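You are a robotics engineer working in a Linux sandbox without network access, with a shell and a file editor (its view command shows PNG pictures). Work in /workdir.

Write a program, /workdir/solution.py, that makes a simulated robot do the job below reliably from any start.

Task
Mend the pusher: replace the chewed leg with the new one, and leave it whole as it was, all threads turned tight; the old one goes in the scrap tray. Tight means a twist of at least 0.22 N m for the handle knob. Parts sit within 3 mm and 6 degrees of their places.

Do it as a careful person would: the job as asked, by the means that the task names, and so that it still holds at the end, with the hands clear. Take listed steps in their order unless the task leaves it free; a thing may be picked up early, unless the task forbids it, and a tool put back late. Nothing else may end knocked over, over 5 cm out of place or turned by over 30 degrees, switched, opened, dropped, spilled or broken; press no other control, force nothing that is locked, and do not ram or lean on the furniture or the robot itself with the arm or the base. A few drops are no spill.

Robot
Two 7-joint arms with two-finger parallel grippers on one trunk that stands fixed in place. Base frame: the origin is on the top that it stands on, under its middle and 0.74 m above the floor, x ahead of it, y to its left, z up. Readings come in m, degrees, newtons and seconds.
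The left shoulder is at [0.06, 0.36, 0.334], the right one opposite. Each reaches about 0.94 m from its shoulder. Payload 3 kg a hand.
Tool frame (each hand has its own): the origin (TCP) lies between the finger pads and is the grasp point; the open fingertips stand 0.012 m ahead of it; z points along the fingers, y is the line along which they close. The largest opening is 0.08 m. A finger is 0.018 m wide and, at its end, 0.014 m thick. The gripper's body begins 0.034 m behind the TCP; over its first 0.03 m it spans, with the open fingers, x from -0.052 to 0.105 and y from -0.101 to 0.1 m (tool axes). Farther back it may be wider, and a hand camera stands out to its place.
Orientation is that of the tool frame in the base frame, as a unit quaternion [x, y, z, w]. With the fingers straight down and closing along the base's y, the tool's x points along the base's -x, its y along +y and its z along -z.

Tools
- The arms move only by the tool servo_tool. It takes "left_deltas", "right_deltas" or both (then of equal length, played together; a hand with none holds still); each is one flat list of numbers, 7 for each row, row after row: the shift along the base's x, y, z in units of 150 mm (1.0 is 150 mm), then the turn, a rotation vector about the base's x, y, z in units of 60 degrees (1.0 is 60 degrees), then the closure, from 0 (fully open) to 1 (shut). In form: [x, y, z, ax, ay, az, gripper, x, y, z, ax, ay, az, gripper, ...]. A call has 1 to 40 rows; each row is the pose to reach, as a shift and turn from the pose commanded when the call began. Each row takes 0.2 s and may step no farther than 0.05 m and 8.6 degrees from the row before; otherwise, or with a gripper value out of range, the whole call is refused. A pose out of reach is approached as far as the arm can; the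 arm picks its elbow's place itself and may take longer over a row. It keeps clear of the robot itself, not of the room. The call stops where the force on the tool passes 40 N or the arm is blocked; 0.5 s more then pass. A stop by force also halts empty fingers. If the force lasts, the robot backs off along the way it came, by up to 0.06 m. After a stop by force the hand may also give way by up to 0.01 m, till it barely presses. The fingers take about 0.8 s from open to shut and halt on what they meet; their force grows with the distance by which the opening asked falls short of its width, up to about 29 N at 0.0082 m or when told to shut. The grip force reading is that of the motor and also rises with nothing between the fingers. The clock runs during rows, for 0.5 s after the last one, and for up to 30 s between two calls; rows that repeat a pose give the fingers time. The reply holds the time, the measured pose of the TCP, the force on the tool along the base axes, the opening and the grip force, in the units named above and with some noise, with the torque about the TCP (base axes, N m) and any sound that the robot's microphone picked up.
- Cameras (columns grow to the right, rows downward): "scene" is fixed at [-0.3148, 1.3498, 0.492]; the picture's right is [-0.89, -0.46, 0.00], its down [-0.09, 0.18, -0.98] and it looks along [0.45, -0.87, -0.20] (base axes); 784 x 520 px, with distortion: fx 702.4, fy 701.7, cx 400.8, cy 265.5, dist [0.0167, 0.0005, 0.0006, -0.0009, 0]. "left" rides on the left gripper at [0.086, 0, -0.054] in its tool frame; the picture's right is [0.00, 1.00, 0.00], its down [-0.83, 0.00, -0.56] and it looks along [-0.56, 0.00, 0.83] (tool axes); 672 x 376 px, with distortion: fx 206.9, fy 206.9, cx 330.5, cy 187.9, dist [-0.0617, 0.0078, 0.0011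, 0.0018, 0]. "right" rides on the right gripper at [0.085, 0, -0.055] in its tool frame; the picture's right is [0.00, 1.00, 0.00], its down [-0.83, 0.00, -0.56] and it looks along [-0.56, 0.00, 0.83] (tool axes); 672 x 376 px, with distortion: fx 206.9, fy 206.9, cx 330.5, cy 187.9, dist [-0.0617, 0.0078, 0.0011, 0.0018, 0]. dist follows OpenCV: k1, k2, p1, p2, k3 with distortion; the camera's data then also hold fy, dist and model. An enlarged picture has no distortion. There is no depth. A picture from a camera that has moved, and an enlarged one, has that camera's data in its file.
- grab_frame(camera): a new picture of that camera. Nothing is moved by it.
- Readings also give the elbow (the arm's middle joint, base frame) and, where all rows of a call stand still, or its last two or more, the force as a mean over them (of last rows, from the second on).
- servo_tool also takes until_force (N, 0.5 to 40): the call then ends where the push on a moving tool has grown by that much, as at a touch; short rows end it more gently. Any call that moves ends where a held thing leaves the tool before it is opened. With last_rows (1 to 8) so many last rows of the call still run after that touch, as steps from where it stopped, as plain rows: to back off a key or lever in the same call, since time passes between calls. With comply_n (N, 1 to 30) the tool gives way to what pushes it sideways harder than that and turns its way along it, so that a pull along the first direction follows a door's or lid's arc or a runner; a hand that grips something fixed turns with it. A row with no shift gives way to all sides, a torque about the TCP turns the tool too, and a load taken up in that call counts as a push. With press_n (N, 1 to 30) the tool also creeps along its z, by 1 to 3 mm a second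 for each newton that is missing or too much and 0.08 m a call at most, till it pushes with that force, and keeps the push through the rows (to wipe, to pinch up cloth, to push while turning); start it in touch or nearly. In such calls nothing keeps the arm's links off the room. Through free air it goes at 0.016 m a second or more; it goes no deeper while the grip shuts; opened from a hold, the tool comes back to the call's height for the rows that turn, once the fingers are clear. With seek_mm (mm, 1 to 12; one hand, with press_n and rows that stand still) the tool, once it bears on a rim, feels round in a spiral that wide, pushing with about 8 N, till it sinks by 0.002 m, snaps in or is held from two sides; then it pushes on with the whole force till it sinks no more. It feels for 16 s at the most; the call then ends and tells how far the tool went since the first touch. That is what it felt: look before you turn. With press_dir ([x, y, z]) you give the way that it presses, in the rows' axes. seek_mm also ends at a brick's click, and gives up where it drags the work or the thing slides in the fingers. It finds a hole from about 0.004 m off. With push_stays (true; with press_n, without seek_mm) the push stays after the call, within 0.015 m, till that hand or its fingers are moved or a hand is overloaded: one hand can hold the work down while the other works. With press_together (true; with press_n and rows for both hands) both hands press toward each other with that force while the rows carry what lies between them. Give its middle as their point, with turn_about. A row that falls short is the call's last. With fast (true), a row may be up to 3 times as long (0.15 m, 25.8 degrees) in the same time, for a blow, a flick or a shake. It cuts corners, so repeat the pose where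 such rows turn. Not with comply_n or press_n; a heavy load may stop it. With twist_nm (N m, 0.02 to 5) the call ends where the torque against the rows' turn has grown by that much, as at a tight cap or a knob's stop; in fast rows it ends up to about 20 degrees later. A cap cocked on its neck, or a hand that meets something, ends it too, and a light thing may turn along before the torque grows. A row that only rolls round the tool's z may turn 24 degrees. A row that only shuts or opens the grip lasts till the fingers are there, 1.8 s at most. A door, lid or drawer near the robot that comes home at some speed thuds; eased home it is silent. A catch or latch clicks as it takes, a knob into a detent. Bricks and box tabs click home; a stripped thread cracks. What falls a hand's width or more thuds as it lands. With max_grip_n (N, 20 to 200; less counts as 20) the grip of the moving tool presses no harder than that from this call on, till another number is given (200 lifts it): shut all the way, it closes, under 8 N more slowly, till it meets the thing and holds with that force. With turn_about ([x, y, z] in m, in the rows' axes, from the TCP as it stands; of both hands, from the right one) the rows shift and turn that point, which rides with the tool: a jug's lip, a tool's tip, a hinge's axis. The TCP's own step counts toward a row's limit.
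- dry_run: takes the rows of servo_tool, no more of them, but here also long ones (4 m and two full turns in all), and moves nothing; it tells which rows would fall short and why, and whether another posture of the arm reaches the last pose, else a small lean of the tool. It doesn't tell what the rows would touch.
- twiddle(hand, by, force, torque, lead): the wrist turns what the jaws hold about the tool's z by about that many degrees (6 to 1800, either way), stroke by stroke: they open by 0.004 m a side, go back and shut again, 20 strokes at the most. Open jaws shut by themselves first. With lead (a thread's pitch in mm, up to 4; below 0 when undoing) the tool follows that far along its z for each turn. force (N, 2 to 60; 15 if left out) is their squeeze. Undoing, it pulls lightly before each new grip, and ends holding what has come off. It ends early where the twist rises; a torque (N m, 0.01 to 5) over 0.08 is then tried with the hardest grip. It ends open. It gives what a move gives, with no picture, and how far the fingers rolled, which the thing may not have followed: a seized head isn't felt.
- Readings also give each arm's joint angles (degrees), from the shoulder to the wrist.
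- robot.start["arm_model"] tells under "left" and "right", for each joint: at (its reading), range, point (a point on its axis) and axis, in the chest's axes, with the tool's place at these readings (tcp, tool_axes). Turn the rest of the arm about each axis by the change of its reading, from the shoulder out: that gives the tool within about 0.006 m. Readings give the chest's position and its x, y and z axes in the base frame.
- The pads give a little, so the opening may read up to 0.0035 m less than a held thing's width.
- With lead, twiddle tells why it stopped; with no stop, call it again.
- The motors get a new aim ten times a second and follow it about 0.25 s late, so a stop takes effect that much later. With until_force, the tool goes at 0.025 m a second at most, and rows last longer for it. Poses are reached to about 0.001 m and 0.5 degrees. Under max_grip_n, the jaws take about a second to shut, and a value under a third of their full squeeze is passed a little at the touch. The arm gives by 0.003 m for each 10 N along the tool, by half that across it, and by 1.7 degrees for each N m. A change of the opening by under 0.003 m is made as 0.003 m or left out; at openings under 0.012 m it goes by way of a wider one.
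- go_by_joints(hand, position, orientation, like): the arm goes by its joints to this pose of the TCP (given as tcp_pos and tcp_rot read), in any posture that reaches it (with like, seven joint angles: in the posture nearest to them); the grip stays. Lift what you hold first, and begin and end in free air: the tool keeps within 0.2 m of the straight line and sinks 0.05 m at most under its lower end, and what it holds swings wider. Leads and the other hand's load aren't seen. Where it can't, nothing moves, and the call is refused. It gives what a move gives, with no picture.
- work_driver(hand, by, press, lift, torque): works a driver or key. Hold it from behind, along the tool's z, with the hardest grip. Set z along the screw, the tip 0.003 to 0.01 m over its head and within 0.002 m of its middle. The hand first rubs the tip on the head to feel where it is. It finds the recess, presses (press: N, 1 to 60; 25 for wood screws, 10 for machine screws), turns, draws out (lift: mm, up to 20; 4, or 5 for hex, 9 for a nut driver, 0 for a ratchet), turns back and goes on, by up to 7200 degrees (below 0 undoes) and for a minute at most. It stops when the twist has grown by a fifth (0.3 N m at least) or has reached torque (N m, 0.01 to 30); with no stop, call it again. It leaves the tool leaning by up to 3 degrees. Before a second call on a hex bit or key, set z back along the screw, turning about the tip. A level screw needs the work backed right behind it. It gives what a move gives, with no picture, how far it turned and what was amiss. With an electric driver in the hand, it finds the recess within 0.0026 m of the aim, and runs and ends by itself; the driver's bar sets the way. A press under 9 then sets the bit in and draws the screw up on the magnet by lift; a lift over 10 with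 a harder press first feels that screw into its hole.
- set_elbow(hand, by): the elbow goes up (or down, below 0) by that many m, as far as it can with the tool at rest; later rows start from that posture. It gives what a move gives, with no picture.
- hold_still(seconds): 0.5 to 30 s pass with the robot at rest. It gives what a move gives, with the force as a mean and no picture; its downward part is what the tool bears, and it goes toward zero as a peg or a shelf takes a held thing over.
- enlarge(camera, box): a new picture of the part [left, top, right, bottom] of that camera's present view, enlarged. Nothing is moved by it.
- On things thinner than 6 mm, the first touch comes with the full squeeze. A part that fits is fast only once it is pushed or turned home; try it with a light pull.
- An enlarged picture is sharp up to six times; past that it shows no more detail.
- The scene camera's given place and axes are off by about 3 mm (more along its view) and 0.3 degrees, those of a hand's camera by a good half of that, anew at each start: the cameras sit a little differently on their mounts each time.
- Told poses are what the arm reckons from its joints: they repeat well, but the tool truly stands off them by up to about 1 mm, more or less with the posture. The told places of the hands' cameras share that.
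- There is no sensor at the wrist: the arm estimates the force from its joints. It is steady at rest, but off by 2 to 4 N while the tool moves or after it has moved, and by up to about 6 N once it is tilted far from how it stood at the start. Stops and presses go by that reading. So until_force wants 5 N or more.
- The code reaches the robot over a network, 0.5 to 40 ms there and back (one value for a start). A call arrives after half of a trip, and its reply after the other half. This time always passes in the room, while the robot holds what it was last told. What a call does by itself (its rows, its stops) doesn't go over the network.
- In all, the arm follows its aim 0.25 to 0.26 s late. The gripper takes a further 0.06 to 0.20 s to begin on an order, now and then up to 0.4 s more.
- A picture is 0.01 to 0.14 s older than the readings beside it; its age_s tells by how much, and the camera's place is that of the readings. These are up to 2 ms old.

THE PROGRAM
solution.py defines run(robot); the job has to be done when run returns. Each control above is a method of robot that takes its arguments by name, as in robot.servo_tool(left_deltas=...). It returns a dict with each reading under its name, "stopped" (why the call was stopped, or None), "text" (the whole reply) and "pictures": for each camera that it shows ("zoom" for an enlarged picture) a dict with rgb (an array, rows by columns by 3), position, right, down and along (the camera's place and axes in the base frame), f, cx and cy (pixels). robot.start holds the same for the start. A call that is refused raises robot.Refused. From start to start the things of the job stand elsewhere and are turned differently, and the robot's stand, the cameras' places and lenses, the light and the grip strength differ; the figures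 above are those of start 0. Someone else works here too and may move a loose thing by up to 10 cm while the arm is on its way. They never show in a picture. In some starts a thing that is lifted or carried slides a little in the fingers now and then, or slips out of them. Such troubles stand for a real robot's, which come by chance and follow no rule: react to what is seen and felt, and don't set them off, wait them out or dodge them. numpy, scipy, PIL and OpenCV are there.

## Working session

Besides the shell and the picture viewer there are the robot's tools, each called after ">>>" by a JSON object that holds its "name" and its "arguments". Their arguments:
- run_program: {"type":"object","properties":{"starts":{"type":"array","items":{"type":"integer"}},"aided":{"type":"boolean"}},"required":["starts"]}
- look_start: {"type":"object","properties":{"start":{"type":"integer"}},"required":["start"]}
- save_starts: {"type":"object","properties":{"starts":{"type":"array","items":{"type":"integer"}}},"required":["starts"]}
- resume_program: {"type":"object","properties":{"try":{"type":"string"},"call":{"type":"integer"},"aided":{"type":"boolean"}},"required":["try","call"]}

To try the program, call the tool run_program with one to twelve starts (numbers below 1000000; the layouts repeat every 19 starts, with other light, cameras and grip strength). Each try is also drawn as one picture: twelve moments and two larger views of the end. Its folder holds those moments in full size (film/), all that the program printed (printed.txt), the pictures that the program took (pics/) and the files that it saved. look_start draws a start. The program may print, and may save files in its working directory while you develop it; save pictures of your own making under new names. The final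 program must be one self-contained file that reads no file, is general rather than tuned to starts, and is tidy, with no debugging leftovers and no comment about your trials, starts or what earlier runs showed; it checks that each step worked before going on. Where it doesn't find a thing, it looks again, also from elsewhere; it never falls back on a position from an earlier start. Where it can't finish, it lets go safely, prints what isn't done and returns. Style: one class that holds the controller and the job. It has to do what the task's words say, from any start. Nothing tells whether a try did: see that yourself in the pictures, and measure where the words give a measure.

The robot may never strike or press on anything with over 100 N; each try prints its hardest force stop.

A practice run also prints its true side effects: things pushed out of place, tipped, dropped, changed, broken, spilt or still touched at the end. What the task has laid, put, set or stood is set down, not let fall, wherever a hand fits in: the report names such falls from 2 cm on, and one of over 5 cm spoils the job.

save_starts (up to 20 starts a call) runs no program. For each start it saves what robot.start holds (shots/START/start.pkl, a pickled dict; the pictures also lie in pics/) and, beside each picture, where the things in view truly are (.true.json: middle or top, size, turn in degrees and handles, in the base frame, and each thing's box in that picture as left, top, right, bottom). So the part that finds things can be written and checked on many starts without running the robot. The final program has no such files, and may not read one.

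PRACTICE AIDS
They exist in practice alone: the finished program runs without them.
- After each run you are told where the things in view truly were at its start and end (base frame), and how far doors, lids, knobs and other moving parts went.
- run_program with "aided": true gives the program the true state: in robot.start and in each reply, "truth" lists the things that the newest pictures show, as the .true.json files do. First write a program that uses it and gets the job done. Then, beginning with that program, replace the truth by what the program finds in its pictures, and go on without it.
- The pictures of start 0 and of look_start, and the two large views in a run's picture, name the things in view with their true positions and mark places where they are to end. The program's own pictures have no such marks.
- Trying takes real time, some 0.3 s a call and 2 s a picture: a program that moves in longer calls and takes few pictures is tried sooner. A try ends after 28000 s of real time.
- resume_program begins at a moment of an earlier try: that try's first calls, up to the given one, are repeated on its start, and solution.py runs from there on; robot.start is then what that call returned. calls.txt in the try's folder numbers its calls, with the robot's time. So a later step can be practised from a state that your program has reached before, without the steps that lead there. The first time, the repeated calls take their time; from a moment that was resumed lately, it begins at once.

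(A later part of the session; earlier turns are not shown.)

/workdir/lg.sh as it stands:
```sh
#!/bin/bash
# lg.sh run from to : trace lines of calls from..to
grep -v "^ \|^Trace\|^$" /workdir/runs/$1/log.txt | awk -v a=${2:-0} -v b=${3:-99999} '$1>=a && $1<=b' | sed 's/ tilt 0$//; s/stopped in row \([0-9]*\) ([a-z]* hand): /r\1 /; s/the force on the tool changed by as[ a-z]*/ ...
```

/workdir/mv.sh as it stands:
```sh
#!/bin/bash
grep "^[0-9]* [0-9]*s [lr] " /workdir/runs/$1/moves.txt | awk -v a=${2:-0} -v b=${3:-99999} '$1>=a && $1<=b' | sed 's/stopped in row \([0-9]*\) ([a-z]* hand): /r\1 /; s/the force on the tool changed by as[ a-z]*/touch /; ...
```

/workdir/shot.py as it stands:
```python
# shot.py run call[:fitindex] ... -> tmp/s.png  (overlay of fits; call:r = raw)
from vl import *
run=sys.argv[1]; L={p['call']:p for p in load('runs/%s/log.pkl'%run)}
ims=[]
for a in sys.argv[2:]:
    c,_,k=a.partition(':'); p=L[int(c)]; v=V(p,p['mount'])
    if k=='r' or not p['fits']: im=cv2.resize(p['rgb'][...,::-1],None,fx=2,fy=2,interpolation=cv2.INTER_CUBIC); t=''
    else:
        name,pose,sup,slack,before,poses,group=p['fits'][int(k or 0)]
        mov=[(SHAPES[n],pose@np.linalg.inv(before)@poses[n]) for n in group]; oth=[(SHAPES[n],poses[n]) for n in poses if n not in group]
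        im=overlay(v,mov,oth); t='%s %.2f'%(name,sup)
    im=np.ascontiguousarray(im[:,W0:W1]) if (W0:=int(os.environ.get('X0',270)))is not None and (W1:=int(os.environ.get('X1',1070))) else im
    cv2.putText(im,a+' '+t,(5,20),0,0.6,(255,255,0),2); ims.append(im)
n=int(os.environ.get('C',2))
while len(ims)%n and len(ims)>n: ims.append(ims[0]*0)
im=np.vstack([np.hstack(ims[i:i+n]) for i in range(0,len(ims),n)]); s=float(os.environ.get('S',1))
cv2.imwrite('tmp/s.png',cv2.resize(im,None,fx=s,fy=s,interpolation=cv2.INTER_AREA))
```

>>> {"name": "run_program", "arguments": {"starts": [13,6,3,5,1,4,9,14,15,18], "aided": true}}

```text
start 13: the program ran to its end; ended at 984 s after 703 calls; force stops 0; side effects: none; picture: runs/029_start13/film.png
truly, at the start (base frame, m): pusher sole middle [0.363, 0.052, 0.039], turned -132.0 degrees; leg middle [0.129, -0.098, 0.022], turned 168.0 degrees; leg middle [0.377, 0.04, 0.022], turned 48.0 degrees; riser middle [0.363, 0.052, 0.041], turned -132.0 degrees; pusher handle middle [0.363, 0.052, 0.092], turned -132.0 degrees; handle knob middle [0.429, 0.124, 0.076], turned -132.0 degrees; handle knob middle [0.297, -0.022, 0.076], turned -132.0 degrees; chewed leg middle [0.35, 0.063, 0.022], turned -132.0 degrees; scrap top [0.32, -0.352, 0.004], turned 94.0 degrees; pusher leaflet middle [0.58, 0.022, 0.133], turned -90.0 degrees; scrap tray middle [0.32, -0.352, 0.015], turned 94.0 degrees; clamp knob middle [0.4, 0.352, 0.013], turned -70.0 degrees; clamp knob middle [0.4, 0.427, 0.013], turned -90.0 degrees
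truly, at the end (base frame, m): pusher sole middle [0.41, 0.03, 0.039], turned -125.0 degrees; leg middle [0.396, 0.041, 0.022], turned -125.0 degrees; leg middle [0.424, 0.02, 0.022], turned 55.0 degrees; riser middle [0.411, 0.031, 0.041], turned -125.0 degrees; pusher handle middle [0.411, 0.031, 0.092], turned -125.0 degrees; handle knob middle [0.466, 0.111, 0.076], turned 77.0 degrees; handle knob middle [0.354, -0.049, 0.076], turned 51.0 degrees; chewed leg middle [0.321, -0.352, 0.026], turned -86.0 degrees; scrap top [0.32, -0.352, 0.004], turned 94.0 degrees

start 6: the program ran to its end; ended at 964 s after 683 calls; force stops 0; side effects: none; picture: runs/029_start6/film.png
truly, at the start (base frame, m): pusher sole middle [0.425, 0.211, 0.039], turned -120.0 degrees; leg middle [0.307, -0.243, 0.022], turned -87.0 degrees; leg middle [0.44, 0.203, 0.022], turned 60.0 degrees; riser middle [0.425, 0.211, 0.041], turned -120.0 degrees; pusher handle middle [0.425, 0.211, 0.092], turned -120.0 degrees; handle knob middle [0.473, 0.296, 0.076], turned -120.0 degrees; handle knob middle [0.376, 0.126, 0.076], turned -120.0 degrees; chewed leg middle [0.41, 0.22, 0.022], turned -120.0 degrees; scrap top [0.455, -0.12, 0.004], turned -90.0 degrees; pusher leaflet middle [0.624, 0.095, 0.133], turned -89.0 degrees; clamp knob middle [0.45, 0.452, 0.013], turned -70.0 degrees; clamp knob middle [0.45, 0.527, 0.013], turned -90.0 degrees; feather middle [0.358, 0.468, 0.008], turned -90.0 degrees; feather middle [0.359, 0.516, 0.008], turned -93.0 degrees; scrap tray middle [0.455, -0.12, 0.015], turned -90.0 degrees; spacer middle [0.445, 0.595, 0.014], turned -90.0 degrees
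truly, at the end (base frame, m): pusher sole middle [0.403, 0.218, 0.039], turned -97.0 degrees; leg middle [0.385, 0.22, 0.022], turned -97.0 degrees; leg middle [0.421, 0.216, 0.022], turned 83.0 degrees; riser middle [0.402, 0.218, 0.041], turned -97.0 degrees; pusher handle middle [0.402, 0.218, 0.092], turned -97.0 degrees; handle knob middle [0.415, 0.316, 0.076], turned 44.0 degrees; handle knob middle [0.392, 0.122, 0.076], turned 40.0 degrees; chewed leg middle [0.457, -0.119, 0.026], turned -90.0 degrees

start 3: the program ran to its end; ended at 1164 s after 821 calls; force stops 0; side effects: none; picture: runs/029_start3/film.png
truly, at the start (base frame, m): pusher sole middle [0.172, -0.029, 0.039], turned -106.0 degrees; leg middle [0.358, -0.131, 0.022], turned -83.0 degrees; leg middle [0.189, -0.034, 0.022], turned 74.0 degrees; riser middle [0.172, -0.029, 0.041], turned -106.0 degrees; pusher handle middle [0.172, -0.029, 0.092], turned -106.0 degrees; handle knob middle [0.199, 0.064, 0.076], turned -106.0 degrees; handle knob middle [0.144, -0.124, 0.076], turned -106.0 degrees; chewed leg middle [0.155, -0.024, 0.022], turned -106.0 degrees; scrap top [0.406, 0.144, 0.004], turned 54.0 degrees; pusher leaflet middle [0.634, 0.05, 0.133], turned -90.0 degrees; clamp knob middle [0.45, 0.402, 0.013], turned -70.0 degrees; scrap tray middle [0.406, 0.144, 0.015], turned 54.0 degrees; clamp knob middle [0.45, 0.477, 0.013], turned -90.0 degrees; feather middle [0.358, 0.418, 0.008], turned -90.0 degrees; feather middle [0.359, 0.466, 0.008], turned -93.0 degrees
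truly, at the end (base frame, m): leg middle [0.233, -0.068, 0.022], turned -162.0 degrees; leg middle [0.245, -0.102, 0.022], turned 18.0 degrees; riser middle [0.239, -0.085, 0.041], turned -162.0 degrees; pusher handle middle [0.239, -0.085, 0.092], turned -162.0 degrees; handle knob middle [0.333, -0.054, 0.076], turned 43.0 degrees; handle knob middle [0.147, -0.116, 0.076], turned 12.0 degrees; chewed leg middle [0.409, 0.146, 0.026], turned 54.0 degrees; scrap top [0.406, 0.144, 0.004], turned 54.0 degrees; scrap tray middle [0.406, 0.144, 0.015], turned 54.0 degrees
assemble second knob: the sole is out of sight
assemble second knob: the sole is out of sight
assemble second knob: the sole is out of sight
assemble second knob: the sole is out of sight
assemble second knob: the sole is out of sight
assemble second knob: the sole is out of sight
FAILED ated(knob)[2] / PITCH
                 ~~~~~~~~~~~~~~~~~^^^^^^
  File "solution.py", line 834, in check_seated
    self.find("sole", view)
    ~~~~~~~~~^^^^^^^^^^^^^^
  File "solution.py", line 704, in find
    raise RuntimeError(f"the {name} is out of sight")
RuntimeError: the sole is out of sight

start 5: the program ran to its end; ended at 964 s after 671 calls; force stops 0; side effects: none; picture: runs/029_start5/film.png
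truly, at the start (base frame, m): pusher sole middle [0.317, 0.103, 0.039], turned -161.0 degrees; leg middle [0.171, -0.181, 0.022], turned -176.0 degrees; riser middle [0.317, 0.103, 0.041], turned -161.0 degrees; pusher handle middle [0.317, 0.103, 0.092], turned -161.0 degrees; handle knob middle [0.409, 0.135, 0.076], turned -161.0 degrees; handle knob middle [0.224, 0.071, 0.076], turned -161.0 degrees; chewed leg middle [0.311, 0.12, 0.022], turned -161.0 degrees; scrap top [0.455, -0.17, 0.004], turned -90.0 degrees; clamp knob middle [0.45, 0.402, 0.013], turned -70.0 degrees; pusher leaflet middle [0.614, 0.093, 0.133], turned -89.0 degrees; clamp knob middle [0.45, 0.477, 0.013], turned -90.0 degrees; spacer middle [0.445, 0.545, 0.014], turned -90.0 degrees; feather middle [0.358, 0.418, 0.008], turned -90.0 degrees; scrap tray middle [0.455, -0.17, 0.015], turned -90.0 degrees; spacer middle [0.445, 0.605, 0.014], turned -90.0 degrees
truly, at the end (base frame, m): pusher sole middle [0.339, 0.098, 0.039], turned -157.0 degrees; leg middle [0.332, 0.115, 0.022], turned -157.0 degrees; leg middle [0.346, 0.082, 0.022], turned 23.0 degrees; riser middle [0.34, 0.099, 0.041], turned -157.0 degrees; pusher handle middle [0.34, 0.099, 0.092], turned -157.0 degrees; handle knob middle [0.43, 0.137, 0.076], turned -13.0 degrees; handle knob middle [0.248, 0.059, 0.076], turned -161.0 degrees; chewed leg middle [0.456, -0.17, 0.026], turned -90.0 degrees; scrap top [0.455, -0.17, 0.004], turned -90.0 degrees

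start 1: the program ran to its end; ended at 502 s after 389 calls; force stops 0; side effects: none; picture: runs/029_start1/film.png
truly, at the start (base frame, m): pusher sole middle [0.229, 0.21, 0.039], turned -91.0 degrees; leg middle [0.013, -0.114, 0.022], turned 10.0 degrees; leg middle [0.246, 0.21, 0.022], turned 89.0 degrees; riser middle [0.229, 0.21, 0.041], turned -91.0 degrees; pusher handle middle [0.229, 0.21, 0.092], turned -91.0 degrees; handle knob middle [0.231, 0.307, 0.076], turned -91.0 degrees; handle knob middle [0.226, 0.111, 0.076], turned -91.0 degrees; chewed leg middle [0.211, 0.21, 0.022], turned -91.0 degrees; scrap top [0.312, -0.176, 0.004], turned -98.0 degrees; pusher leaflet middle [0.51, 0.03, 0.133], turned -90.0 degrees; clamp knob middle [0.35, 0.527, 0.013], turned -90.0 degrees; clamp knob middle [0.35, 0.452, 0.013], turned -70.0 degrees; spacer middle [0.345, 0.595, 0.014], turned -90.0 degrees; spacer middle [0.345, 0.655, 0.014], turned -90.0 degrees; scrap tray middle [0.312, -0.176, 0.015], turned -98.0 degrees; feather middle [0.259, 0.516, 0.008], turned -93.0 degrees
truly, at the end (base frame, m): pusher sole middle [0.27, 0.115, 0.039], turned -117.0 degrees; leg middle [0.013, -0.114, 0.022], turned 10.0 degrees; leg middle [0.285, 0.107, 0.022], turned 63.0 degrees; riser middle [0.18, 0.161, 0.013], turned -105.0 degrees; pusher handle middle [0.362, 0.281, 0.038], turned -165.0 degrees; handle knob middle [0.321, 0.041, 0.013], turned 90.0 degrees; handle knob middle [0.48, -0.281, 0.013], turned 106.0 degrees; chewed leg middle [0.314, -0.176, 0.026], turned 82.0 degrees; scrap top [0.312, -0.176, 0.004], turned -98.0 degrees; feather middle [0.176, 0.657, 0.008], turned -93.0 degrees; feather middle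 [0.175, 0.609, 0.008], turned -90.0 degrees
assemble new leg: no hand reaches the new leg
assemble new leg: no hand reaches the new leg
assemble new leg: no hand reaches the new leg
assemble new leg: no hand reaches the new leg
assemble new leg: no hand reaches the new leg
assemble new leg: no hand reaches the new leg
FAILED ^^^^^^^^^
  File "solution.py", line 1184, in assemble
    self.insert(name, self.bring(name, aims, "sole"))
                      ~~~~~~~~~~^^^^^^^^^^^^^^^^^^^^
  File "solution.py", line 1000, in bring
    raise RuntimeError(f"no hand reaches the {name}")
RuntimeError: no hand reaches the new leg

start 4: the program ran to its end; ended at 706 s after 502 calls; force stops 0; side effects: none; picture: runs/029_start4/film.png
truly, at the start (base frame, m): pusher sole middle [0.25, 0.141, 0.039], turned -39.0 degrees; leg middle [0.264, -0.063, 0.022], turned -166.0 degrees; riser middle [0.25, 0.141, 0.041], turned -39.0 degrees; pusher handle middle [0.25, 0.141, 0.092], turned -39.0 degrees; handle knob middle [0.174, 0.201, 0.076], turned -39.0 degrees; handle knob middle [0.327, 0.079, 0.076], turned -39.0 degrees; chewed leg middle [0.239, 0.127, 0.022], turned -39.0 degrees; scrap top [0.455, -0.17, 0.004], turned -90.0 degrees; pusher leaflet middle [0.617, 0.001, 0.133], turned -91.0 degrees; clamp knob middle [0.45, 0.402, 0.013], turned -70.0 degrees; clamp knob middle [0.45, 0.477, 0.013], turned -90.0 degrees; scrap tray middle [0.455, -0.17, 0.015], turned -90.0 degrees; feather middle [0.358, 0.418, 0.008], turned -90.0 degrees; spacer middle [0.445, 0.545, 0.014], turned -90.0 degrees; feather middle [0.359, 0.466, 0.008], turned -93.0 degrees; feather middle [0.358, 0.511, 0.008], turned -89.0 degrees
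truly, at the end (base frame, m): pusher sole middle [0.294, 0.081, 0.039], turned -6.0 degrees; leg middle [0.292, 0.064, 0.022], turned -6.0 degrees; leg middle [0.296, 0.099, 0.022], turned 174.0 degrees; riser middle [0.294, 0.081, 0.041], turned -6.0 degrees; pusher handle middle [0.29, 0.163, 0.073], turned 82.0 degrees; handle knob middle [0.338, 0.199, 0.013], turned 166.0 degrees; handle knob middle [0.42, 0.159, 0.013], turned 175.0 degrees; chewed leg middle [0.448, -0.169, 0.026], turned -90.0 degrees; scrap top [0.455, -0.17, 0.004], turned -90.0 degrees; feather middle [0.275, 0.417, 0.008], turned -88.0 degrees; scrap tray middle [0.455, -0.17, 0.015], turned -90.0 degrees; feather middle [0.358, 0.418, 0.008], turned -90.0 degrees; pusher leaflet middle [0.617, 0.001, 0.133], turned -91.0 degrees; clamp knob middle [0.45, 0.402, 0.013], turned -70.0 degrees; feather middle [0.275, 0.465, 0.008], turned -91.0 degrees; feather middle [0.359, 0.466, 0.008], turned -93.0 degrees
assemble new leg: the new leg slipped out of the fingers
assemble new leg: the new leg is not where it was
assemble handle: the handle slipped out of the fingers
assemble handle: the handle is out of sight
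assemble handle: the handle is out of sight
assemble handle: the handle is out of sight
assemble handle: the handle is out of sight
assemble handle: the handle is out of sight
FAILED ution.py", line 1308, in g
    try: r=f(s,*a,**k)
           ~^^^^^^^^^^
  File "solution.py", line 910, in pick
    self.find(root, view)
    ~~~~~~~~~^^^^^^^^^^^^
  File "solution.py", line 704, in find
    raise RuntimeError(f"the {name} is out of sight")
RuntimeError: the handle is out of sight

start 9: the program ran to its end; ended at 81 s after 111 calls; force stops 0; side effects: none; picture: runs/029_start9/film.png
truly, at the start (base frame, m): pusher sole middle [0.13, -0.163, 0.039], turned -68.0 degrees; leg middle [0.274, -0.21, 0.022], turned 101.0 degrees; leg middle [0.147, -0.157, 0.022], turned 112.0 degrees; riser middle [0.13, -0.163, 0.041], turned -68.0 degrees; pusher handle middle [0.13, -0.163, 0.092], turned -68.0 degrees; chewed leg middle [0.114, -0.17, 0.022], turned -68.0 degrees; pusher leaflet middle [0.534, 0.1, 0.133], turned -90.0 degrees; scrap tray middle [0.282, 0.029, 0.015], turned 172.0 degrees
truly, at the end (base frame, m): pusher sole middle [0.13, -0.163, 0.039], turned -68.0 degrees; leg middle [0.274, -0.21, 0.022], turned 101.0 degrees; leg middle [0.147, -0.157, 0.022], turned 112.0 degrees; riser middle [0.13, -0.163, 0.041], turned -68.0 degrees; pusher handle middle [0.13, -0.163, 0.092], turned -68.0 degrees; handle knob middle [0.093, -0.073, 0.076], turned -68.0 degrees; handle knob middle [0.168, -0.255, 0.076], turned -68.0 degrees; chewed leg middle [0.114, -0.17, 0.022], turned -68.0 degrees; scrap top [0.282, 0.029, 0.004], turned 172.0 degrees; feather middle [0.176, 0.657, 0.008], turned -93.0 degrees; feather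 middle [0.175, 0.609, 0.008], turned -90.0 degrees
move_pusher <bound method PusherMender.sites of <<run_path>.Dev object at 0x7f783d9bd940>>: no hand reaches the sole
move_pusher <bound method PusherMender.sites of <<run_path>.Dev object at 0x7f783d9bd940>>: no hand reaches the sole
move_pusher <bound method PusherMender.sites of <<run_path>.Dev object at 0x7f783d9bd940>>: no hand reaches the sole
move_pusher <bound method PusherMender.sites of <<run_path>.Dev object at 0x7f783d9bd940>>: no hand reaches the sole
move_pusher <bound method PusherMender.sites of <<run_path>.Dev object at 0x7f783d9bd940>>: no hand reaches the sole
move_pusher <bound method PusherMender.sites of <<run_path>.Dev object at 0x7f783d9bd940>>: no hand reaches the sole
FAILED   ~^^^^^^^^^^
  File "solution.py", line 1161, in move_pusher
    self.set_down("sole", self.bring("sole", aims))
                          ~~~~~~~~~~^^^^^^^^^^^^^^
  File "solution.py", line 1000, in bring
    raise RuntimeError(f"no hand reaches the {name}")
RuntimeError: no hand reaches the sole

start 14: the program ran to its end; ended at 491 s after 409 calls; force stops 0; side effects: none; picture: runs/029_start14/film.png
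truly, at the start (base frame, m): pusher sole middle [0.291, 0.143, 0.039], turned -45.0 degrees; leg middle [0.304, 0.155, 0.022], turned 135.0 degrees; riser middle [0.291, 0.143, 0.041], turned -45.0 degrees; pusher handle middle [0.291, 0.143, 0.092], turned -45.0 degrees; handle knob middle [0.222, 0.211, 0.076], turned -45.0 degrees; handle knob middle [0.362, 0.073, 0.076], turned -45.0 degrees; chewed leg middle [0.279, 0.13, 0.022], turned -45.0 degrees; clamp knob middle [0.4, 0.452, 0.013], turned -70.0 degrees; pusher leaflet middle [0.577, 0.134, 0.133], turned -90.0 degrees; clamp knob middle [0.4, 0.527, 0.013], turned -90.0 degrees; spacer middle [0.395, 0.595, 0.014], turned -90.0 degrees; scrap tray middle [0.405, -0.12, 0.015], turned -90.0 degrees; spacer middle [0.395, 0.655, 0.014], turned -90.0 degrees
truly, at the end (base frame, m): pusher sole middle [0.263, 0.176, 0.039], turned -44.0 degrees; leg middle [0.276, 0.189, 0.022], turned 136.0 degrees; riser middle [0.182, 0.121, 0.013], turned -45.0 degrees; pusher handle middle [0.521, -0.26, 0.038], turned -135.0 degrees; handle knob middle [0.361, 0.221, 0.013], turned 164.0 degrees; handle knob middle [0.301, 0.002, 0.013], turned 165.0 degrees; chewed leg middle [0.407, -0.121, 0.026], turned -90.0 degrees; scrap top [0.405, -0.12, 0.004], turned -90.0 degrees
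assemble new leg: no hand reaches the new leg
assemble new leg: no hand reaches the new leg
assemble new leg: no hand reaches the new leg
assemble new leg: no hand reaches the new leg
assemble new leg: no hand reaches the new leg
assemble new leg: no hand reaches the new leg
FAILED ^^^^^^^^^
  File "solution.py", line 1184, in assemble
    self.insert(name, self.bring(name, aims, "sole"))
                      ~~~~~~~~~~^^^^^^^^^^^^^^^^^^^^
  File "solution.py", line 1000, in bring
    raise RuntimeError(f"no hand reaches the {name}")
RuntimeError: no hand reaches the new leg

start 15: the program ran to its end; ended at 949 s after 690 calls; force stops 0; side effects: none; picture: runs/029_start15/film.png
truly, at the start (base frame, m): pusher sole middle [0.216, 0.207, 0.039], turned -84.0 degrees; leg middle [0.386, 0.063, 0.022], turned 9.0 degrees; leg middle [0.233, 0.208, 0.022], turned 96.0 degrees; riser middle [0.216, 0.207, 0.041], turned -84.0 degrees; pusher handle middle [0.216, 0.207, 0.092], turned -84.0 degrees; handle knob middle [0.205, 0.303, 0.076], turned -84.0 degrees; handle knob middle [0.226, 0.108, 0.076], turned -84.0 degrees; chewed leg middle [0.198, 0.205, 0.022], turned -84.0 degrees; scrap top [0.435, -0.189, 0.004], turned -86.0 degrees; pusher leaflet middle [0.624, 0.043, 0.133], turned -89.0 degrees; feather middle [0.276, 0.465, 0.008], turned -91.0 degrees; feather middle [0.275, 0.417, 0.008], turned -88.0 degrees; feather middle [0.275, 0.51, 0.008], turned -87.0 degrees; feather middle [0.359, 0.466, 0.008], turned -93.0 degrees; feather middle [0.358, 0.418, 0.008], turned -90.0 degrees; feather middle [0.358, 0.511, 0.008], turned -89.0 degrees
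truly, at the end (base frame, m): pusher sole middle [0.214, 0.205, 0.039], turned -84.0 degrees; leg middle [0.197, 0.203, 0.022], turned -84.0 degrees; leg middle [0.232, 0.207, 0.022], turned 96.0 degrees; riser middle [0.214, 0.205, 0.041], turned -83.0 degrees; pusher handle middle [0.214, 0.205, 0.092], turned -84.0 degrees; handle knob middle [0.203, 0.303, 0.076], turned 89.0 degrees; handle knob middle [0.225, 0.108, 0.076], turned 66.0 degrees; chewed leg middle [0.437, -0.188, 0.026], turned -85.0 degrees; scrap top [0.435, -0.189, 0.004], turned -85.0 degrees

start 18: the program ran to its end; ended at 462 s after 335 calls; force stops 3, the hardest at 40 N; side effects: none; picture: runs/029_start18/film.png
truly, at the start (base frame, m): pusher sole middle [0.244, 0.13, 0.039], turned -55.0 degrees; leg middle [0.14, -0.144, 0.022], turned 78.0 degrees; leg middle [0.258, 0.141, 0.022], turned 125.0 degrees; riser middle [0.244, 0.13, 0.041], turned -55.0 degrees; pusher handle middle [0.244, 0.13, 0.092], turned -55.0 degrees; handle knob middle [0.187, 0.209, 0.076], turned -55.0 degrees; handle knob middle [0.301, 0.05, 0.076], turned -55.0 degrees; chewed leg middle [0.229, 0.12, 0.022], turned -55.0 degrees; scrap top [0.405, -0.12, 0.004], turned -90.0 degrees; pusher leaflet middle [0.584, 0.1, 0.133], turned -90.0 degrees; clamp knob middle [0.4, 0.452, 0.013], turned -70.0 degrees; clamp knob middle [0.4, 0.527, 0.013], turned -90.0 degrees; spacer middle [0.395, 0.595, 0.014], turned -90.0 degrees; feather middle [0.308, 0.468, 0.008], turned -90.0 degrees; feather middle [0.309, 0.516, 0.008], turned -93.0 degrees; feather middle [0.308, 0.561, 0.008], turned -89.0 degrees
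truly, at the end (base frame, m): pusher sole middle [0.308, 0.075, 0.039], turned -99.0 degrees; leg middle [0.14, -0.144, 0.022], turned 78.0 degrees; leg middle [0.325, 0.072, 0.022], turned 81.0 degrees; riser middle [0.308, 0.074, 0.041], turned -99.0 degrees; pusher handle middle [0.309, 0.075, 0.092], turned -99.0 degrees; handle knob middle [0.4, 0.101, 0.013], turned 113.0 degrees; handle knob middle [0.5, -0.238, 0.013], turned 80.0 degrees; chewed leg middle [0.291, 0.077, 0.022], turned -99.0 degrees; scrap top [0.405, -0.12, 0.004], turned -90.0 degrees; scrap tray middle [0.405, -0.12, 0.015], turned -90.0 degrees; pusher leaflet middle [0.584, 0.1, 0.133], turned -90.0 degrees; clamp knob middle [0.4, 0.452, 0.013], turned -70.0 degrees; feather middle [0.308, 0.468, 0.008], turned -90.0 degrees; feather middle [0.225, 0.467, 0.008], turned -88.0 degrees
take_off handle: the handle slipped out of the fingers
take_off riser: the riser is not on the pusher
take_off riser: the riser is not on the pusher
take_off riser: the right hand was stopped: stopped in row 2 (right hand): the force on the tool passed its limit at 40 N (the readings are from after the stop); the commanded pose is now the measured one
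take_off riser: the right hand was stopped: stopped in row 2 (right hand): the force on the tool passed its limit at 40 N (the readings are from after the stop); the commanded pose is now the measured one
take_off riser: the right hand was stopped: stopped in row 2 (right hand): the force on the tool passed its limit at 40 N (the readings are from after the stop); the commanded pose is now the measured one
take_off riser: the riser is not on the pusher
FAILED     try: r=f(s,*a,**k)
           ~^^^^^^^^^^
  File "solution.py", line 912, in pick
    self.see_seated(name, view)
    ~~~~~~~~~~~~~~~^^^^^^^^^^^^
  File "solution.py", line 828, in see_seated
    raise RuntimeError(f"the {name} is not on the pusher")
RuntimeError: the riser is not on the pusher
```

```bash
cd /workdir; grep -v "fit first knob\|fit second knob" runs/029_start6/log.txt | sed -n '22,75p' | sed 's/ tilt 0$//' | cut -c1-130
```

```text
44 70s    < reach_knob first knob 0.0
46 72s    fit sole/None n1 sup 0.73 d 0.5 -0.2 -0.3 | 0.0 0.0 0.2 err 0.6 -0.9 -0.7 0.4
50 80s    < firm_turn first knob [71.5129  0.    ] gap 0.0459 0.0 z 0.0877 q [ 18   9  -8 153   4  18 -95]
50 80s    < stroke first knob u 0 rise 0.1 (0.0) yaw 71.9 turned 72 False gap 0.0459
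52 82s    fit sole/None n1 sup 0.75 d -0.2 0.6 -0.2 | -0.0 0.0 -0.1 err 1.0 -1.2 -0.9 0.3
56 92s    < firm_turn first knob [72.0174  0.    ] gap 0.0459 0.0 z 0.0874 q [ 16   9  -7 153   3  18 -95]
56 92s    < stroke first knob u 72 rise 0.5 (0.2) yaw 0.3 turned 72 False gap 0.0459
58 94s    fit sole/None n1 sup 0.70 d -0.1 0.6 0.3 | 0.0 -0.0 -0.2 err 0.8 -0.6 -0.6 0.1
62 104s    < firm_turn first knob [71.5597  0.    ] gap 0.0459 0.1 z 0.0877 q [ 15   9  -6 152   3  19 -95]
62 104s    < stroke first knob u 144 rise 0.7 (0.5) yaw 0.8 turned 72 False gap 0.0459
64 105s    fit sole/None n1 sup 0.72 d -0.2 0.8 -0.1 | 0.0 0.0 -0.2 err 1.2 -0.7 -0.7 -0.1
68 115s    < firm_turn first knob [71.8564  0.    ] gap 0.0459 0.0 z 0.0879 q [ 14   9  -4 152   3  18 -94]
68 115s    < stroke first knob u 215 rise 1.1 (0.7) yaw 1.2 turned 72 False gap 0.0459
70 116s    fit sole/None n1 sup 0.72 d -0.2 0.5 -0.0 | -0.0 0.0 -0.3 err 0.7 -1.5 -0.7 0.6
72 120s    < stroke first knob u 287 rise 1.4 (1.0) yaw 1.3 turned 107 False gap 0.0318
74 122s    fit sole/None n1 sup 0.68 d -0.6 -0.9 0.2 | 0.1 -0.0 0.6 err 0.4 -1.1 -0.5 0.2
76 126s    < stroke first knob u 394 rise 1.8 (1.4) yaw 35.3 turned 108 False gap 0.0318
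78 128s    fit sole/None n1 sup 0.72 d -0.2 -1.5 -0.4 | -0.0 -0.0 1.0 err 0.6 -1.2 -0.8 0.2
80 131s    < stroke first knob u 502 rise 2.2 (1.7) yaw 71.7 turned 107 False gap 0.0318
82 134s    fit sole/None n1 sup 0.72 d -0.6 -0.1 0.3 | 0.0 -0.0 0.4 err 0.9 -0.8 -0.5 0.6
84 137s    < stroke first knob u 609 rise 2.5 (2.1) yaw 34.7 turned 108 False gap 0.0318
86 139s    fit sole/None n1 sup 0.70 d 0.4 -1.5 0.1 | 0.0 0.0 0.9 err 0.4 -0.6 -0.4 0.5
88 143s    < stroke first knob u 717 rise 2.9 (2.5) yaw 0.3 turned 107 False gap 0.0318
90 145s    fit sole/None n1 sup 0.70 d -1.1 0.4 0.0 | 0.0 -0.0 0.6 err 0.6 -0.5 -0.3 0.0
92 149s    < stroke first knob u 824 rise 3.2 (2.9) yaw 35.8 turned 108 False gap 0.0318
94 151s    fit sole/None n1 sup 0.70 d 0.7 -1.5 -0.2 | -0.0 -0.0 0.8 err 0.8 -1.2 -0.6 -0.2
96 155s    < stroke first knob u 932 rise 3.6 (3.2) yaw 71.6 turned 108 False gap 0.0318
98 157s    fit sole/None n1 sup 0.68 d -1.5 -0.9 0.1 | 0.0 0.0 0.6 err 0.7 -0.3 -0.5 0.4
100 161s    < stroke first knob u 1039 rise 3.9 (3.6) yaw 36.4 turned 107 False gap 0.0322
102 163s    fit sole/None n1 sup 0.69 d -0.3 -1.7 0.1 | -0.0 -0.0 0.9 err 0.8 -0.7 -0.4 0.3
104 166s    < stroke first knob u 1146 rise 4.2 (4.0) yaw 70.1 turned 108 False gap 0.0322
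106 169s    fit sole/None n1 sup 0.67 d -0.5 -0.2 0.0 | -0.0 0.0 0.5 err 0.3 -0.9 -0.4 -0.1
108 173s    < stroke first knob u 1254 rise 4.6 (4.4) yaw 33.6 turned 108 False gap 0.0318
110 175s    fit sole/None n1 sup 0.71 d 0.0 -1.1 -0.1 | 0.0 0.0 0.9 err 0.9 -0.8 -0.5 -0.3
112 178s    < stroke first knob u 1362 rise 5.0 (4.7) yaw 71.1 turned 108 False gap 0.0318
114 180s    fit sole/None n1 sup 0.70 d -0.8 -0.8 0.2 | 0.0 -0.0 0.3 err -0.3 -0.7 -0.3 0.0
116 184s    < stroke first knob u 1470 rise 5.3 (5.1) yaw 34.7 turned 108 False gap 0.0318
118 186s    fit sole/None n1 sup 0.68 d 0.2 -0.7 -0.2 | -0.0 0.0 0.6 err 0.4 -0.0 -0.5 0.6
120 189s    < stroke first knob u 1578 rise 5.7 (5.5) yaw 0.3 turned 107 False gap 0.0318
122 192s    fit sole/None n1 sup 0.73 d -0.1 -0.7 0.4 | 0.0 0.0 0.2 err 0.3 -0.7 -0.1 -0.1
124 195s    < stroke first knob u 1685 rise 6.1 (5.9) yaw 35.6 turned 108 False gap 0.0318
126 197s    fit sole/None n1 sup 0.67 d 0.2 -1.4 -0.2 | -0.0 -0.0 0.7 err 1.0 -0.9 -0.3 -0.4
128 200s    < stroke first knob u 1793 rise 6.4 (6.2) yaw 71.2 turned 108 False gap 0.0318
130 202s    fit sole/None n1 sup 0.65 d -0.6 0.1 0.1 | -0.0 0.0 0.3 err 0.4 -0.8 -0.2 -0.1
132 206s    < stroke first knob u 1901 rise 6.7 (6.6) yaw 35.7 turned 108 False gap 0.0318
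134 208s    fit sole/None n1 sup 0.65 d 0.6 -1.3 -0.1 | -0.0 0.0 0.6 err 0.7 -1.2 -0.3 0.5
136 212s    < stroke first knob u 2009 rise 7.1 (7.0) yaw 71.4 turned 108 False gap 0.0318
138 214s    fit sole/None n1 sup 0.67 d -1.1 -0.8 0.2 | 0.0 0.0 0.4 err 0.2 -0.7 -0.1 -0.1
140 218s    < stroke first knob u 2117 rise 7.5 (7.4) yaw 33.9 turned 108 False gap 0.0318
142 220s    fit sole/None n1 sup 0.68 d -0.1 -0.7 -0.6 | 0.0 -0.0 0.6 err 0.7 -0.1 -0.7 0.5
144 224s    < stroke first knob u 2225 rise 7.9 (7.7) yaw 69.3 turned 108 False gap 0.0318
147 226s   < choose first knob left cost 0.5 goal [0.52 0.46] 142
147 226s   > set_down first knob l
151 230s     stop: stopped in row 6 (left hand): the force on the tool changed by as much [0.5206 0.459  0.0228] F [-1.0, 1.2, 0.5
```

```bash
cd /workdir
grep -n "SETBACK" runs/029_start4/log.txt runs/029_start18/log.txt | cut -c1-120 | head; W=135 ./lg.sh 029_start4 385 450
```

```text
runs/029_start4/log.txt:241:357 532s   SETBACK the new leg slipped out of the fingers
runs/029_start4/log.txt:248:363 535s   SETBACK the new leg is not where it was
runs/029_start4/log.txt:290:424 614s   SETBACK the handle slipped out of the fingers
runs/029_start4/log.txt:297:430 617s   SETBACK the handle is out of sight
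runs/029_start4/log.txt:307:448 639s   SETBACK the handle is out of sight
runs/029_start4/log.txt:317:466 661s   SETBACK the handle is out of sight
runs/029_start4/log.txt:327:484 682s   SETBACK the handle is out of sight
runs/029_start4/log.txt:337:502 706s   SETBACK the handle is out of sight
runs/029_start18/log.txt:206:299 439s   SETBACK the handle slipped out of the fingers
runs/029_start18/log.txt:214:307 446s   SETBACK the riser is not on the pusher
387 564s   < choose riser sole left cost 2.3 goal [0.295 0.083] -7
387 564s   > pick riser l
390 571s    fit riser/None n1 sup 0.80 d 0.4 1.1 -0.1 | -0.0 0.0 -0.3 err 0.1 0.1 -0.1 -0.3
393 575s    < grasp riser None gap 0.0297 29.2 z 0.0286 q [ 63  31   2 127  -3  22 -99]
395 576s    fit riser/left n1 sup 0.72 d -0.7 -0.6 -0.7 | 0.0 -0.1 -0.1 err -0.9 -0.9 -1.4 -0.5
396 576s   < choose riser sole left cost 0.6 goal [0.295 0.083] -7
396 576s   > insert riser l
396 576s    > peek sole l
399 578s     fit riser/left n1 sup 0.86 d 1.3 0.1 -0.5 | -0.0 -1.7 0.0 err 0.1 -1.0 1.0 -0.4 tilt 3
399 578s     fit sole/None n1 sup 0.79 d -1.0 -2.4 -0.2 | -0.0 -0.0 0.1 err -0.3 -0.5 -0.1 -0.4
402 580s    fit riser/left n1 sup 0.92 d 0.3 -0.2 -0.3 | 0.0 -0.2 -0.0 err -0.1 -0.8 0.6 -0.6 tilt 1
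405 584s     stop: r6 touch [0.3282 0.0773 0.0577] F [1.2, 1.1, 4.8] Tz -0.01
405 586s    < lower  0.0003 gap 0.0297 28.4 z 0.0577 q [  43   12    4  156    3   14 -143]
408 588s   fit sole/None n1 sup 0.82 d -0.7 -0.1 -0.3 | -0.0 -0.0 -0.1 err -1.0 -0.7 -0.4 -0.5
408 588s   fit riser/sole n1 sup 0.82 d -0.0 0.1 0.4 | -0.0 -0.2 0.0 err -1.1 -0.6 0.4 -0.4
408 588s  > assemble handle l
412 596s   < choose handle sole right cost 1.8 goal [0.293 0.08 ] -6
412 596s   > pick handle r
416 606s    fit handle/None n1 sup 0.95 d 1.1 -1.0 0.5 | -0.0 -0.0 0.3 err 0.2 -1.2 0.5 0.3
419 609s    < grasp handle None gap 0.0219 29.1 z 0.0657 q [  65   43    0   96    0   41 -101]
421 610s    fit handle/right n1 sup 0.92 d -1.3 -0.5 -0.2 | 0.1 0.5 0.1 err -0.5 -1.1 -0.6 0.6
422 610s   < choose handle sole right cost 0.1 goal [0.293 0.08 ] -6
422 610s   > insert handle r
422 610s    > peek sole r
424 610s     stop: r14 the held thing left the tool; the comm [0.2754 0.1235 0.1391] F [0.6, -0.6, -0.5] Tz 0.14
424 614s   SETBACK the handle slipped out of the fingers
424 614s  > recover  r
426 616s  > assemble handle r
427 616s   < choose handle sole right cost 0.8 goal [0.293 0.08 ] -6
427 616s   > pick handle r
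430 617s    fit handle/None n1 sup 0.00 d 0.0 -0.2 -0.0 | 0.0 0.0 1.6 err -42.0 -2.0 -35.0 -14.7 tilt 18
430 617s    fit handle/None n3 sup 0.14 d 34.6 -4.8 -0.1 | -0.0 0.0 18.0 err -9.5 -5.1 -35.1 1.7 tilt 18
430 617s   SETBACK the handle is out of sight
430 617s  > recover  r
431 619s   > hunt  r
431 619s    > overview  r
444 632s    fit handle/None n3 sup 0.15 d 37.7 -300.5 -0.3 | -0.0 -0.0 8.4 err -48.6 -299.6 -35.4 -8.0 tilt 18
444 632s  > assemble handle r
445 632s   < choose handle sole right cost 0.8 goal [0.293 0.08 ] -6
445 632s   > pick handle r
448 639s    fit handle/None n1 sup 0.03 d -0.7 3.6 -0.0 | 0.0 -0.0 2.8 err -42.7 2.7 -35.0 -13.6 tilt 18
448 639s    fit handle/None n3 sup 0.16 d 30.9 -2.8 -0.0 | -0.0 -0.0 16.6 err -12.3 -2.4 -35.0 0.2 tilt 18
448 639s   SETBACK the handle is out of sight
448 639s  > recover  r
449 640s   > hunt  r
449 640s    > overview  r
```

```bash
cd /workdir && W=135 ./lg.sh 029_start4 345 386; W=200 ./mv.sh 029_start4 353 358;  W=200 ./mv.sh 029_start4 420 424; echo; W=135 ./lg.sh 029_start18 288 312; W=200 ./mv.sh 029_start18 293 300;  X0=270 X1=1070 C=2 S=0.8 python shot.py 029_start4 363:r 430:r; cp tmp/s.png tmp/a.png; X0=270 X1=1070 C=2 S=0.8 python shot.py 029_start18 296:r 307:r; python -c "
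import cv2,numpy as np
cv2.imwrite('tmp/s.png',np.vstack([cv2.imread('tmp/a.png'),cv2.imread('tmp/s.png')]))"
```

```text
345 520s  > assemble new leg r
346 520s   < choose new leg sole right cost 1.3 goal [0.292 0.06 ] -7
346 520s   > pick new leg r
349 524s    fit new leg/None n2 sup 0.87 d 0.3 0.7 2.1 | 0.0 0.0 -0.0 err -1.4 -1.9 -0.6 0.4
352 528s    < grasp new leg None gap 0.0127 29.6 z 0.0439 q [  41   15    9  157  -17    8 -128]
354 529s    fit new leg/right n1 sup 0.71 d 0.5 0.3 0.0 | 0.1 0.1 0.2 err -0.8 -1.2 -0.3 0.5 tilt 1
355 529s   < choose new leg sole right cost 0.1 goal [0.292 0.06 ] -7
355 529s   > insert new leg r
357 529s    stop: r10 the held thing left the tool; the comm [ 0.2798 -0.0117  0.1398] F [-1.0, -1.5, -1.1] Tz 0.01
357 532s   SETBACK the new leg slipped out of the fingers
357 532s  > recover  r
359 534s  > assemble new leg r
360 534s   < choose new leg sole right cost 0.9 goal [0.292 0.06 ] -7
360 534s   > pick new leg r
363 535s    fit new leg/None n2 sup 0.06 d 3.7 3.9 -0.0 | -0.0 0.0 5.3 err 12.0 2.0 -0.5 -10.5
363 535s    fit new leg/None n6 sup 0.96 d -6.8 -0.6 0.2 | -0.0 -0.0 15.6 err -0.0 -1.6 -0.3 -0.3
363 535s   SETBACK the new leg is not where it was
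363 535s  > recover  r
364 537s  > assemble new leg r
365 537s   < choose new leg sole right cost 0.8 goal [0.292 0.06 ] -7
365 537s   > pick new leg r
368 539s    fit new leg/None n2 sup 0.87 d 0.0 -0.3 0.2 | 0.0 0.0 0.1 err -0.0 -1.9 -0.2 -0.2
371 543s    < grasp new leg None gap 0.0127 29.2 z 0.0442 q [ 46  17   6 153  -9  11 -80]
373 544s    fit new leg/right n1 sup 0.73 d -0.4 0.1 -0.0 | 0.1 0.1 0.2 err 0.0 -1.7 0.6 0.0 tilt 1
374 544s   < choose new leg sole right cost 0.1 goal [0.292 0.06 ] -7
374 544s   > insert new leg r
377 550s    fit new leg/right n1 sup 0.59 d -0.2 0.7 -2.1 | -0.1 0.9 -0.1 err 1.2 1.4 3.5 -0.4 tilt 3
377 550s    fit sole/None n1 sup 0.73 d -0.3 0.3 -0.5 | -0.0 0.0 0.3 err 0.6 1.5 -0.2 -0.4
380 553s     stop: r5 touch [0.2701 0.0619 0.048 ] F [-0.2, -0.3, 0.7] Tz 0.09
380 554s    < lower  0.0028 gap 0.0127 29.2 z 0.048 q [ 64  21   0 142  -5  16  74]
383 556s   fit sole/None n1 sup 0.88 d 0.1 0.4 0.3 | 0.0 0.0 -0.2 err 0.6 1.9 0.1 -0.6
383 556s   fit new leg/sole n1 sup 0.96 d 0.3 -0.0 -0.1 | 0.0 0.0 0.0 err 1.0 1.4 -0.0 -0.5
383 556s  > assemble riser r
353 529s r n2 0.9s to [ 0.285 -0.0505 0.0556] 14.4 err [-0.2 0.5 0.8] [0. 0.1 0. ] gap 0.0127 F [-0.4, 0.8, -2.5] Tz -0.11 q [ 39 12 11 158 -15 10 -130] {} 
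357 532s r n28 2.5s to [0.27 0.0622 0.0825] 173.2 err [-18.5 -72.3 -57.2] [ 0.1 0.2 -131.8] gap 0.0 F [-1.0, -1.5, -1.1] Tz 0.01 q [ 45 -1 12 154 0 27 -67] {} r10 the held thing left the tool; the com
358 533s r n1 1.4s to [ 0.2798 -0.0117 0.1398] -55.0 err [-0.3 0. -0. ] [ 0. 0. -0.1] gap 0.0459 F [-0.7, -1.3, -1.4] Tz 0.0 q [ 45 -1 12 154 0 27 -67] {} 
420 610s r n2 1.0s to [0.3452 0.2543 0.0782] -14.6 err [-0.2 0.6 0.5] [ 0.1 0. -0.1] gap 0.0219 F [-0.1, -0.7, -0.8] Tz -0.12 q [ 65 42 0 97 0 42 -100] {} 
424 614s r n23 3.5s to [0.2245 0.0279 0.166 ] 173.5 err [-39.8 100.8 26.9] [ -0. -0.1 -72.1] gap 0.0 F [0.6, -0.6, -0.5] Tz 0.14 q [ 86 15 -19 132 9 34 -6] {} r14 the held thing left the tool; the com

291 432s    fit sole/None n1 sup 0.91 d -0.2 0.6 0.6 | -0.1 -0.0 0.1 err 1.1 0.7 -0.2 -0.0
291 432s    fit handle/sole n1 sup 0.86 d 0.1 0.2 0.7 | 0.0 0.6 0.0 err 0.5 0.7 1.0 -0.0
294 436s    < grasp handle None gap 0.0218 38.7 z 0.1207 q [ 29  12  28 142 -12  28 -13]
296 438s    fit handle/right n1 sup 0.23 d -2.6 -0.7 -2.3 | -0.1 2.4 -0.3 err -0.9 -0.5 29.1 -0.6
296 438s    fit handle/right n18 sup 0.40 d 27.8 -1.7 -15.1 | 0.2 -7.3 -0.3 err 26.1 -1.4 12.8 -0.6
297 438s   < choose handle right cost 0.9 goal [0.36 0.24] -45
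297 438s   > set_down handle r
299 438s    stop: r1 the held thing left the tool; the comma [0.3047 0.047  0.1544] F [0.5, -0.9, -1.7] Tz 0.06
299 439s   SETBACK the handle slipped out of the fingers
299 439s  > recover  r
302 443s  > take_off handle r
302 443s  > take_off riser r
303 443s   < choose riser right cost 16.4 goal [0.32 0.24] 30
303 443s   > pick riser r
307 446s    fit sole/None n1 sup 0.42 d -0.1 -0.2 -0.3 | 0.1 -0.0 -0.1 err 1.0 0.4 -0.5 -0.1
307 446s    fit riser/sole n1 sup 0.32 d 0.5 0.2 8.1 | 0.0 -0.3 0.4 err 0.4 0.4 8.1 0.3
307 446s   SETBACK the riser is not on the pusher
307 446s  > recover  r
308 447s  > take_off riser r
309 447s   < choose riser right cost 16.4 goal [0.32 0.24] 30
309 447s   > pick riser r
312 448s    fit sole/None n1 sup 0.42 d 0.7 -0.2 -0.1 | -0.0 -0.0 -0.0 err 1.6 0.2 -0.6 -0.1
312 448s    fit riser/sole n1 sup 0.19 d 0.3 -0.8 6.6 | 0.0 -0.6 0.9 err 0.8 -0.8 6.5 0.7
312 448s   SETBACK the riser is not on the pusher
312 448s  > recover  r
293 435s r n6 1.7s to [0.3044 0.0471 0.121 ] -99.0 err [-0.3 -0.1 0.3] [0.1 0.1 0.3] gap 0.0499 F [1.7, -1.6, 0.9] Tz 0.13 q [ 29 12 28 142 -12 28 -13] {'until_force': 9} 
294 436s r n1 1.1s to [0.3045 0.0471 0.1209] -99.1 err [-0.2 -0.1 0.2] [0.1 0.1 0.2] gap 0.0218 F [1.6, -1.4, 0.9] Tz 0.15 q [ 29 12 28 142 -12 28 -13] {} 
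295 438s r n4 1.3s to [0.3045 0.0472 0.1509] -99.2 err [ 0.2 0.1 -0.5] [ 0.1 -0. 0.2] gap 0.0156 F [1.2, -1.3, -1.1] Tz 0.03 q [ 28 7 31 142 -7 32 -17] {} 
299 439s r n13 1.8s to [0.3681 0.2347 0.0956] -44.7 err [ 78.9 178.1 -68.8] [ 3.8 6.7 54.5] gap 0.0 F [0.5, -0.9, -1.7] Tz 0.06 q [ 28 6 31 142 -6 33 -17] {} r1 the held thing left the tool; the comma
300 441s r n1 1.3s to [0.3047 0.047 0.1544] -99.3 err [-0. -0.1 0.1] [-0.1 0.1 -0. ] gap 0.0463 F [0.6, -0.8, -1.9] Tz 0.06 q [ 28 6 31 142 -6 33 -17] {} 
```

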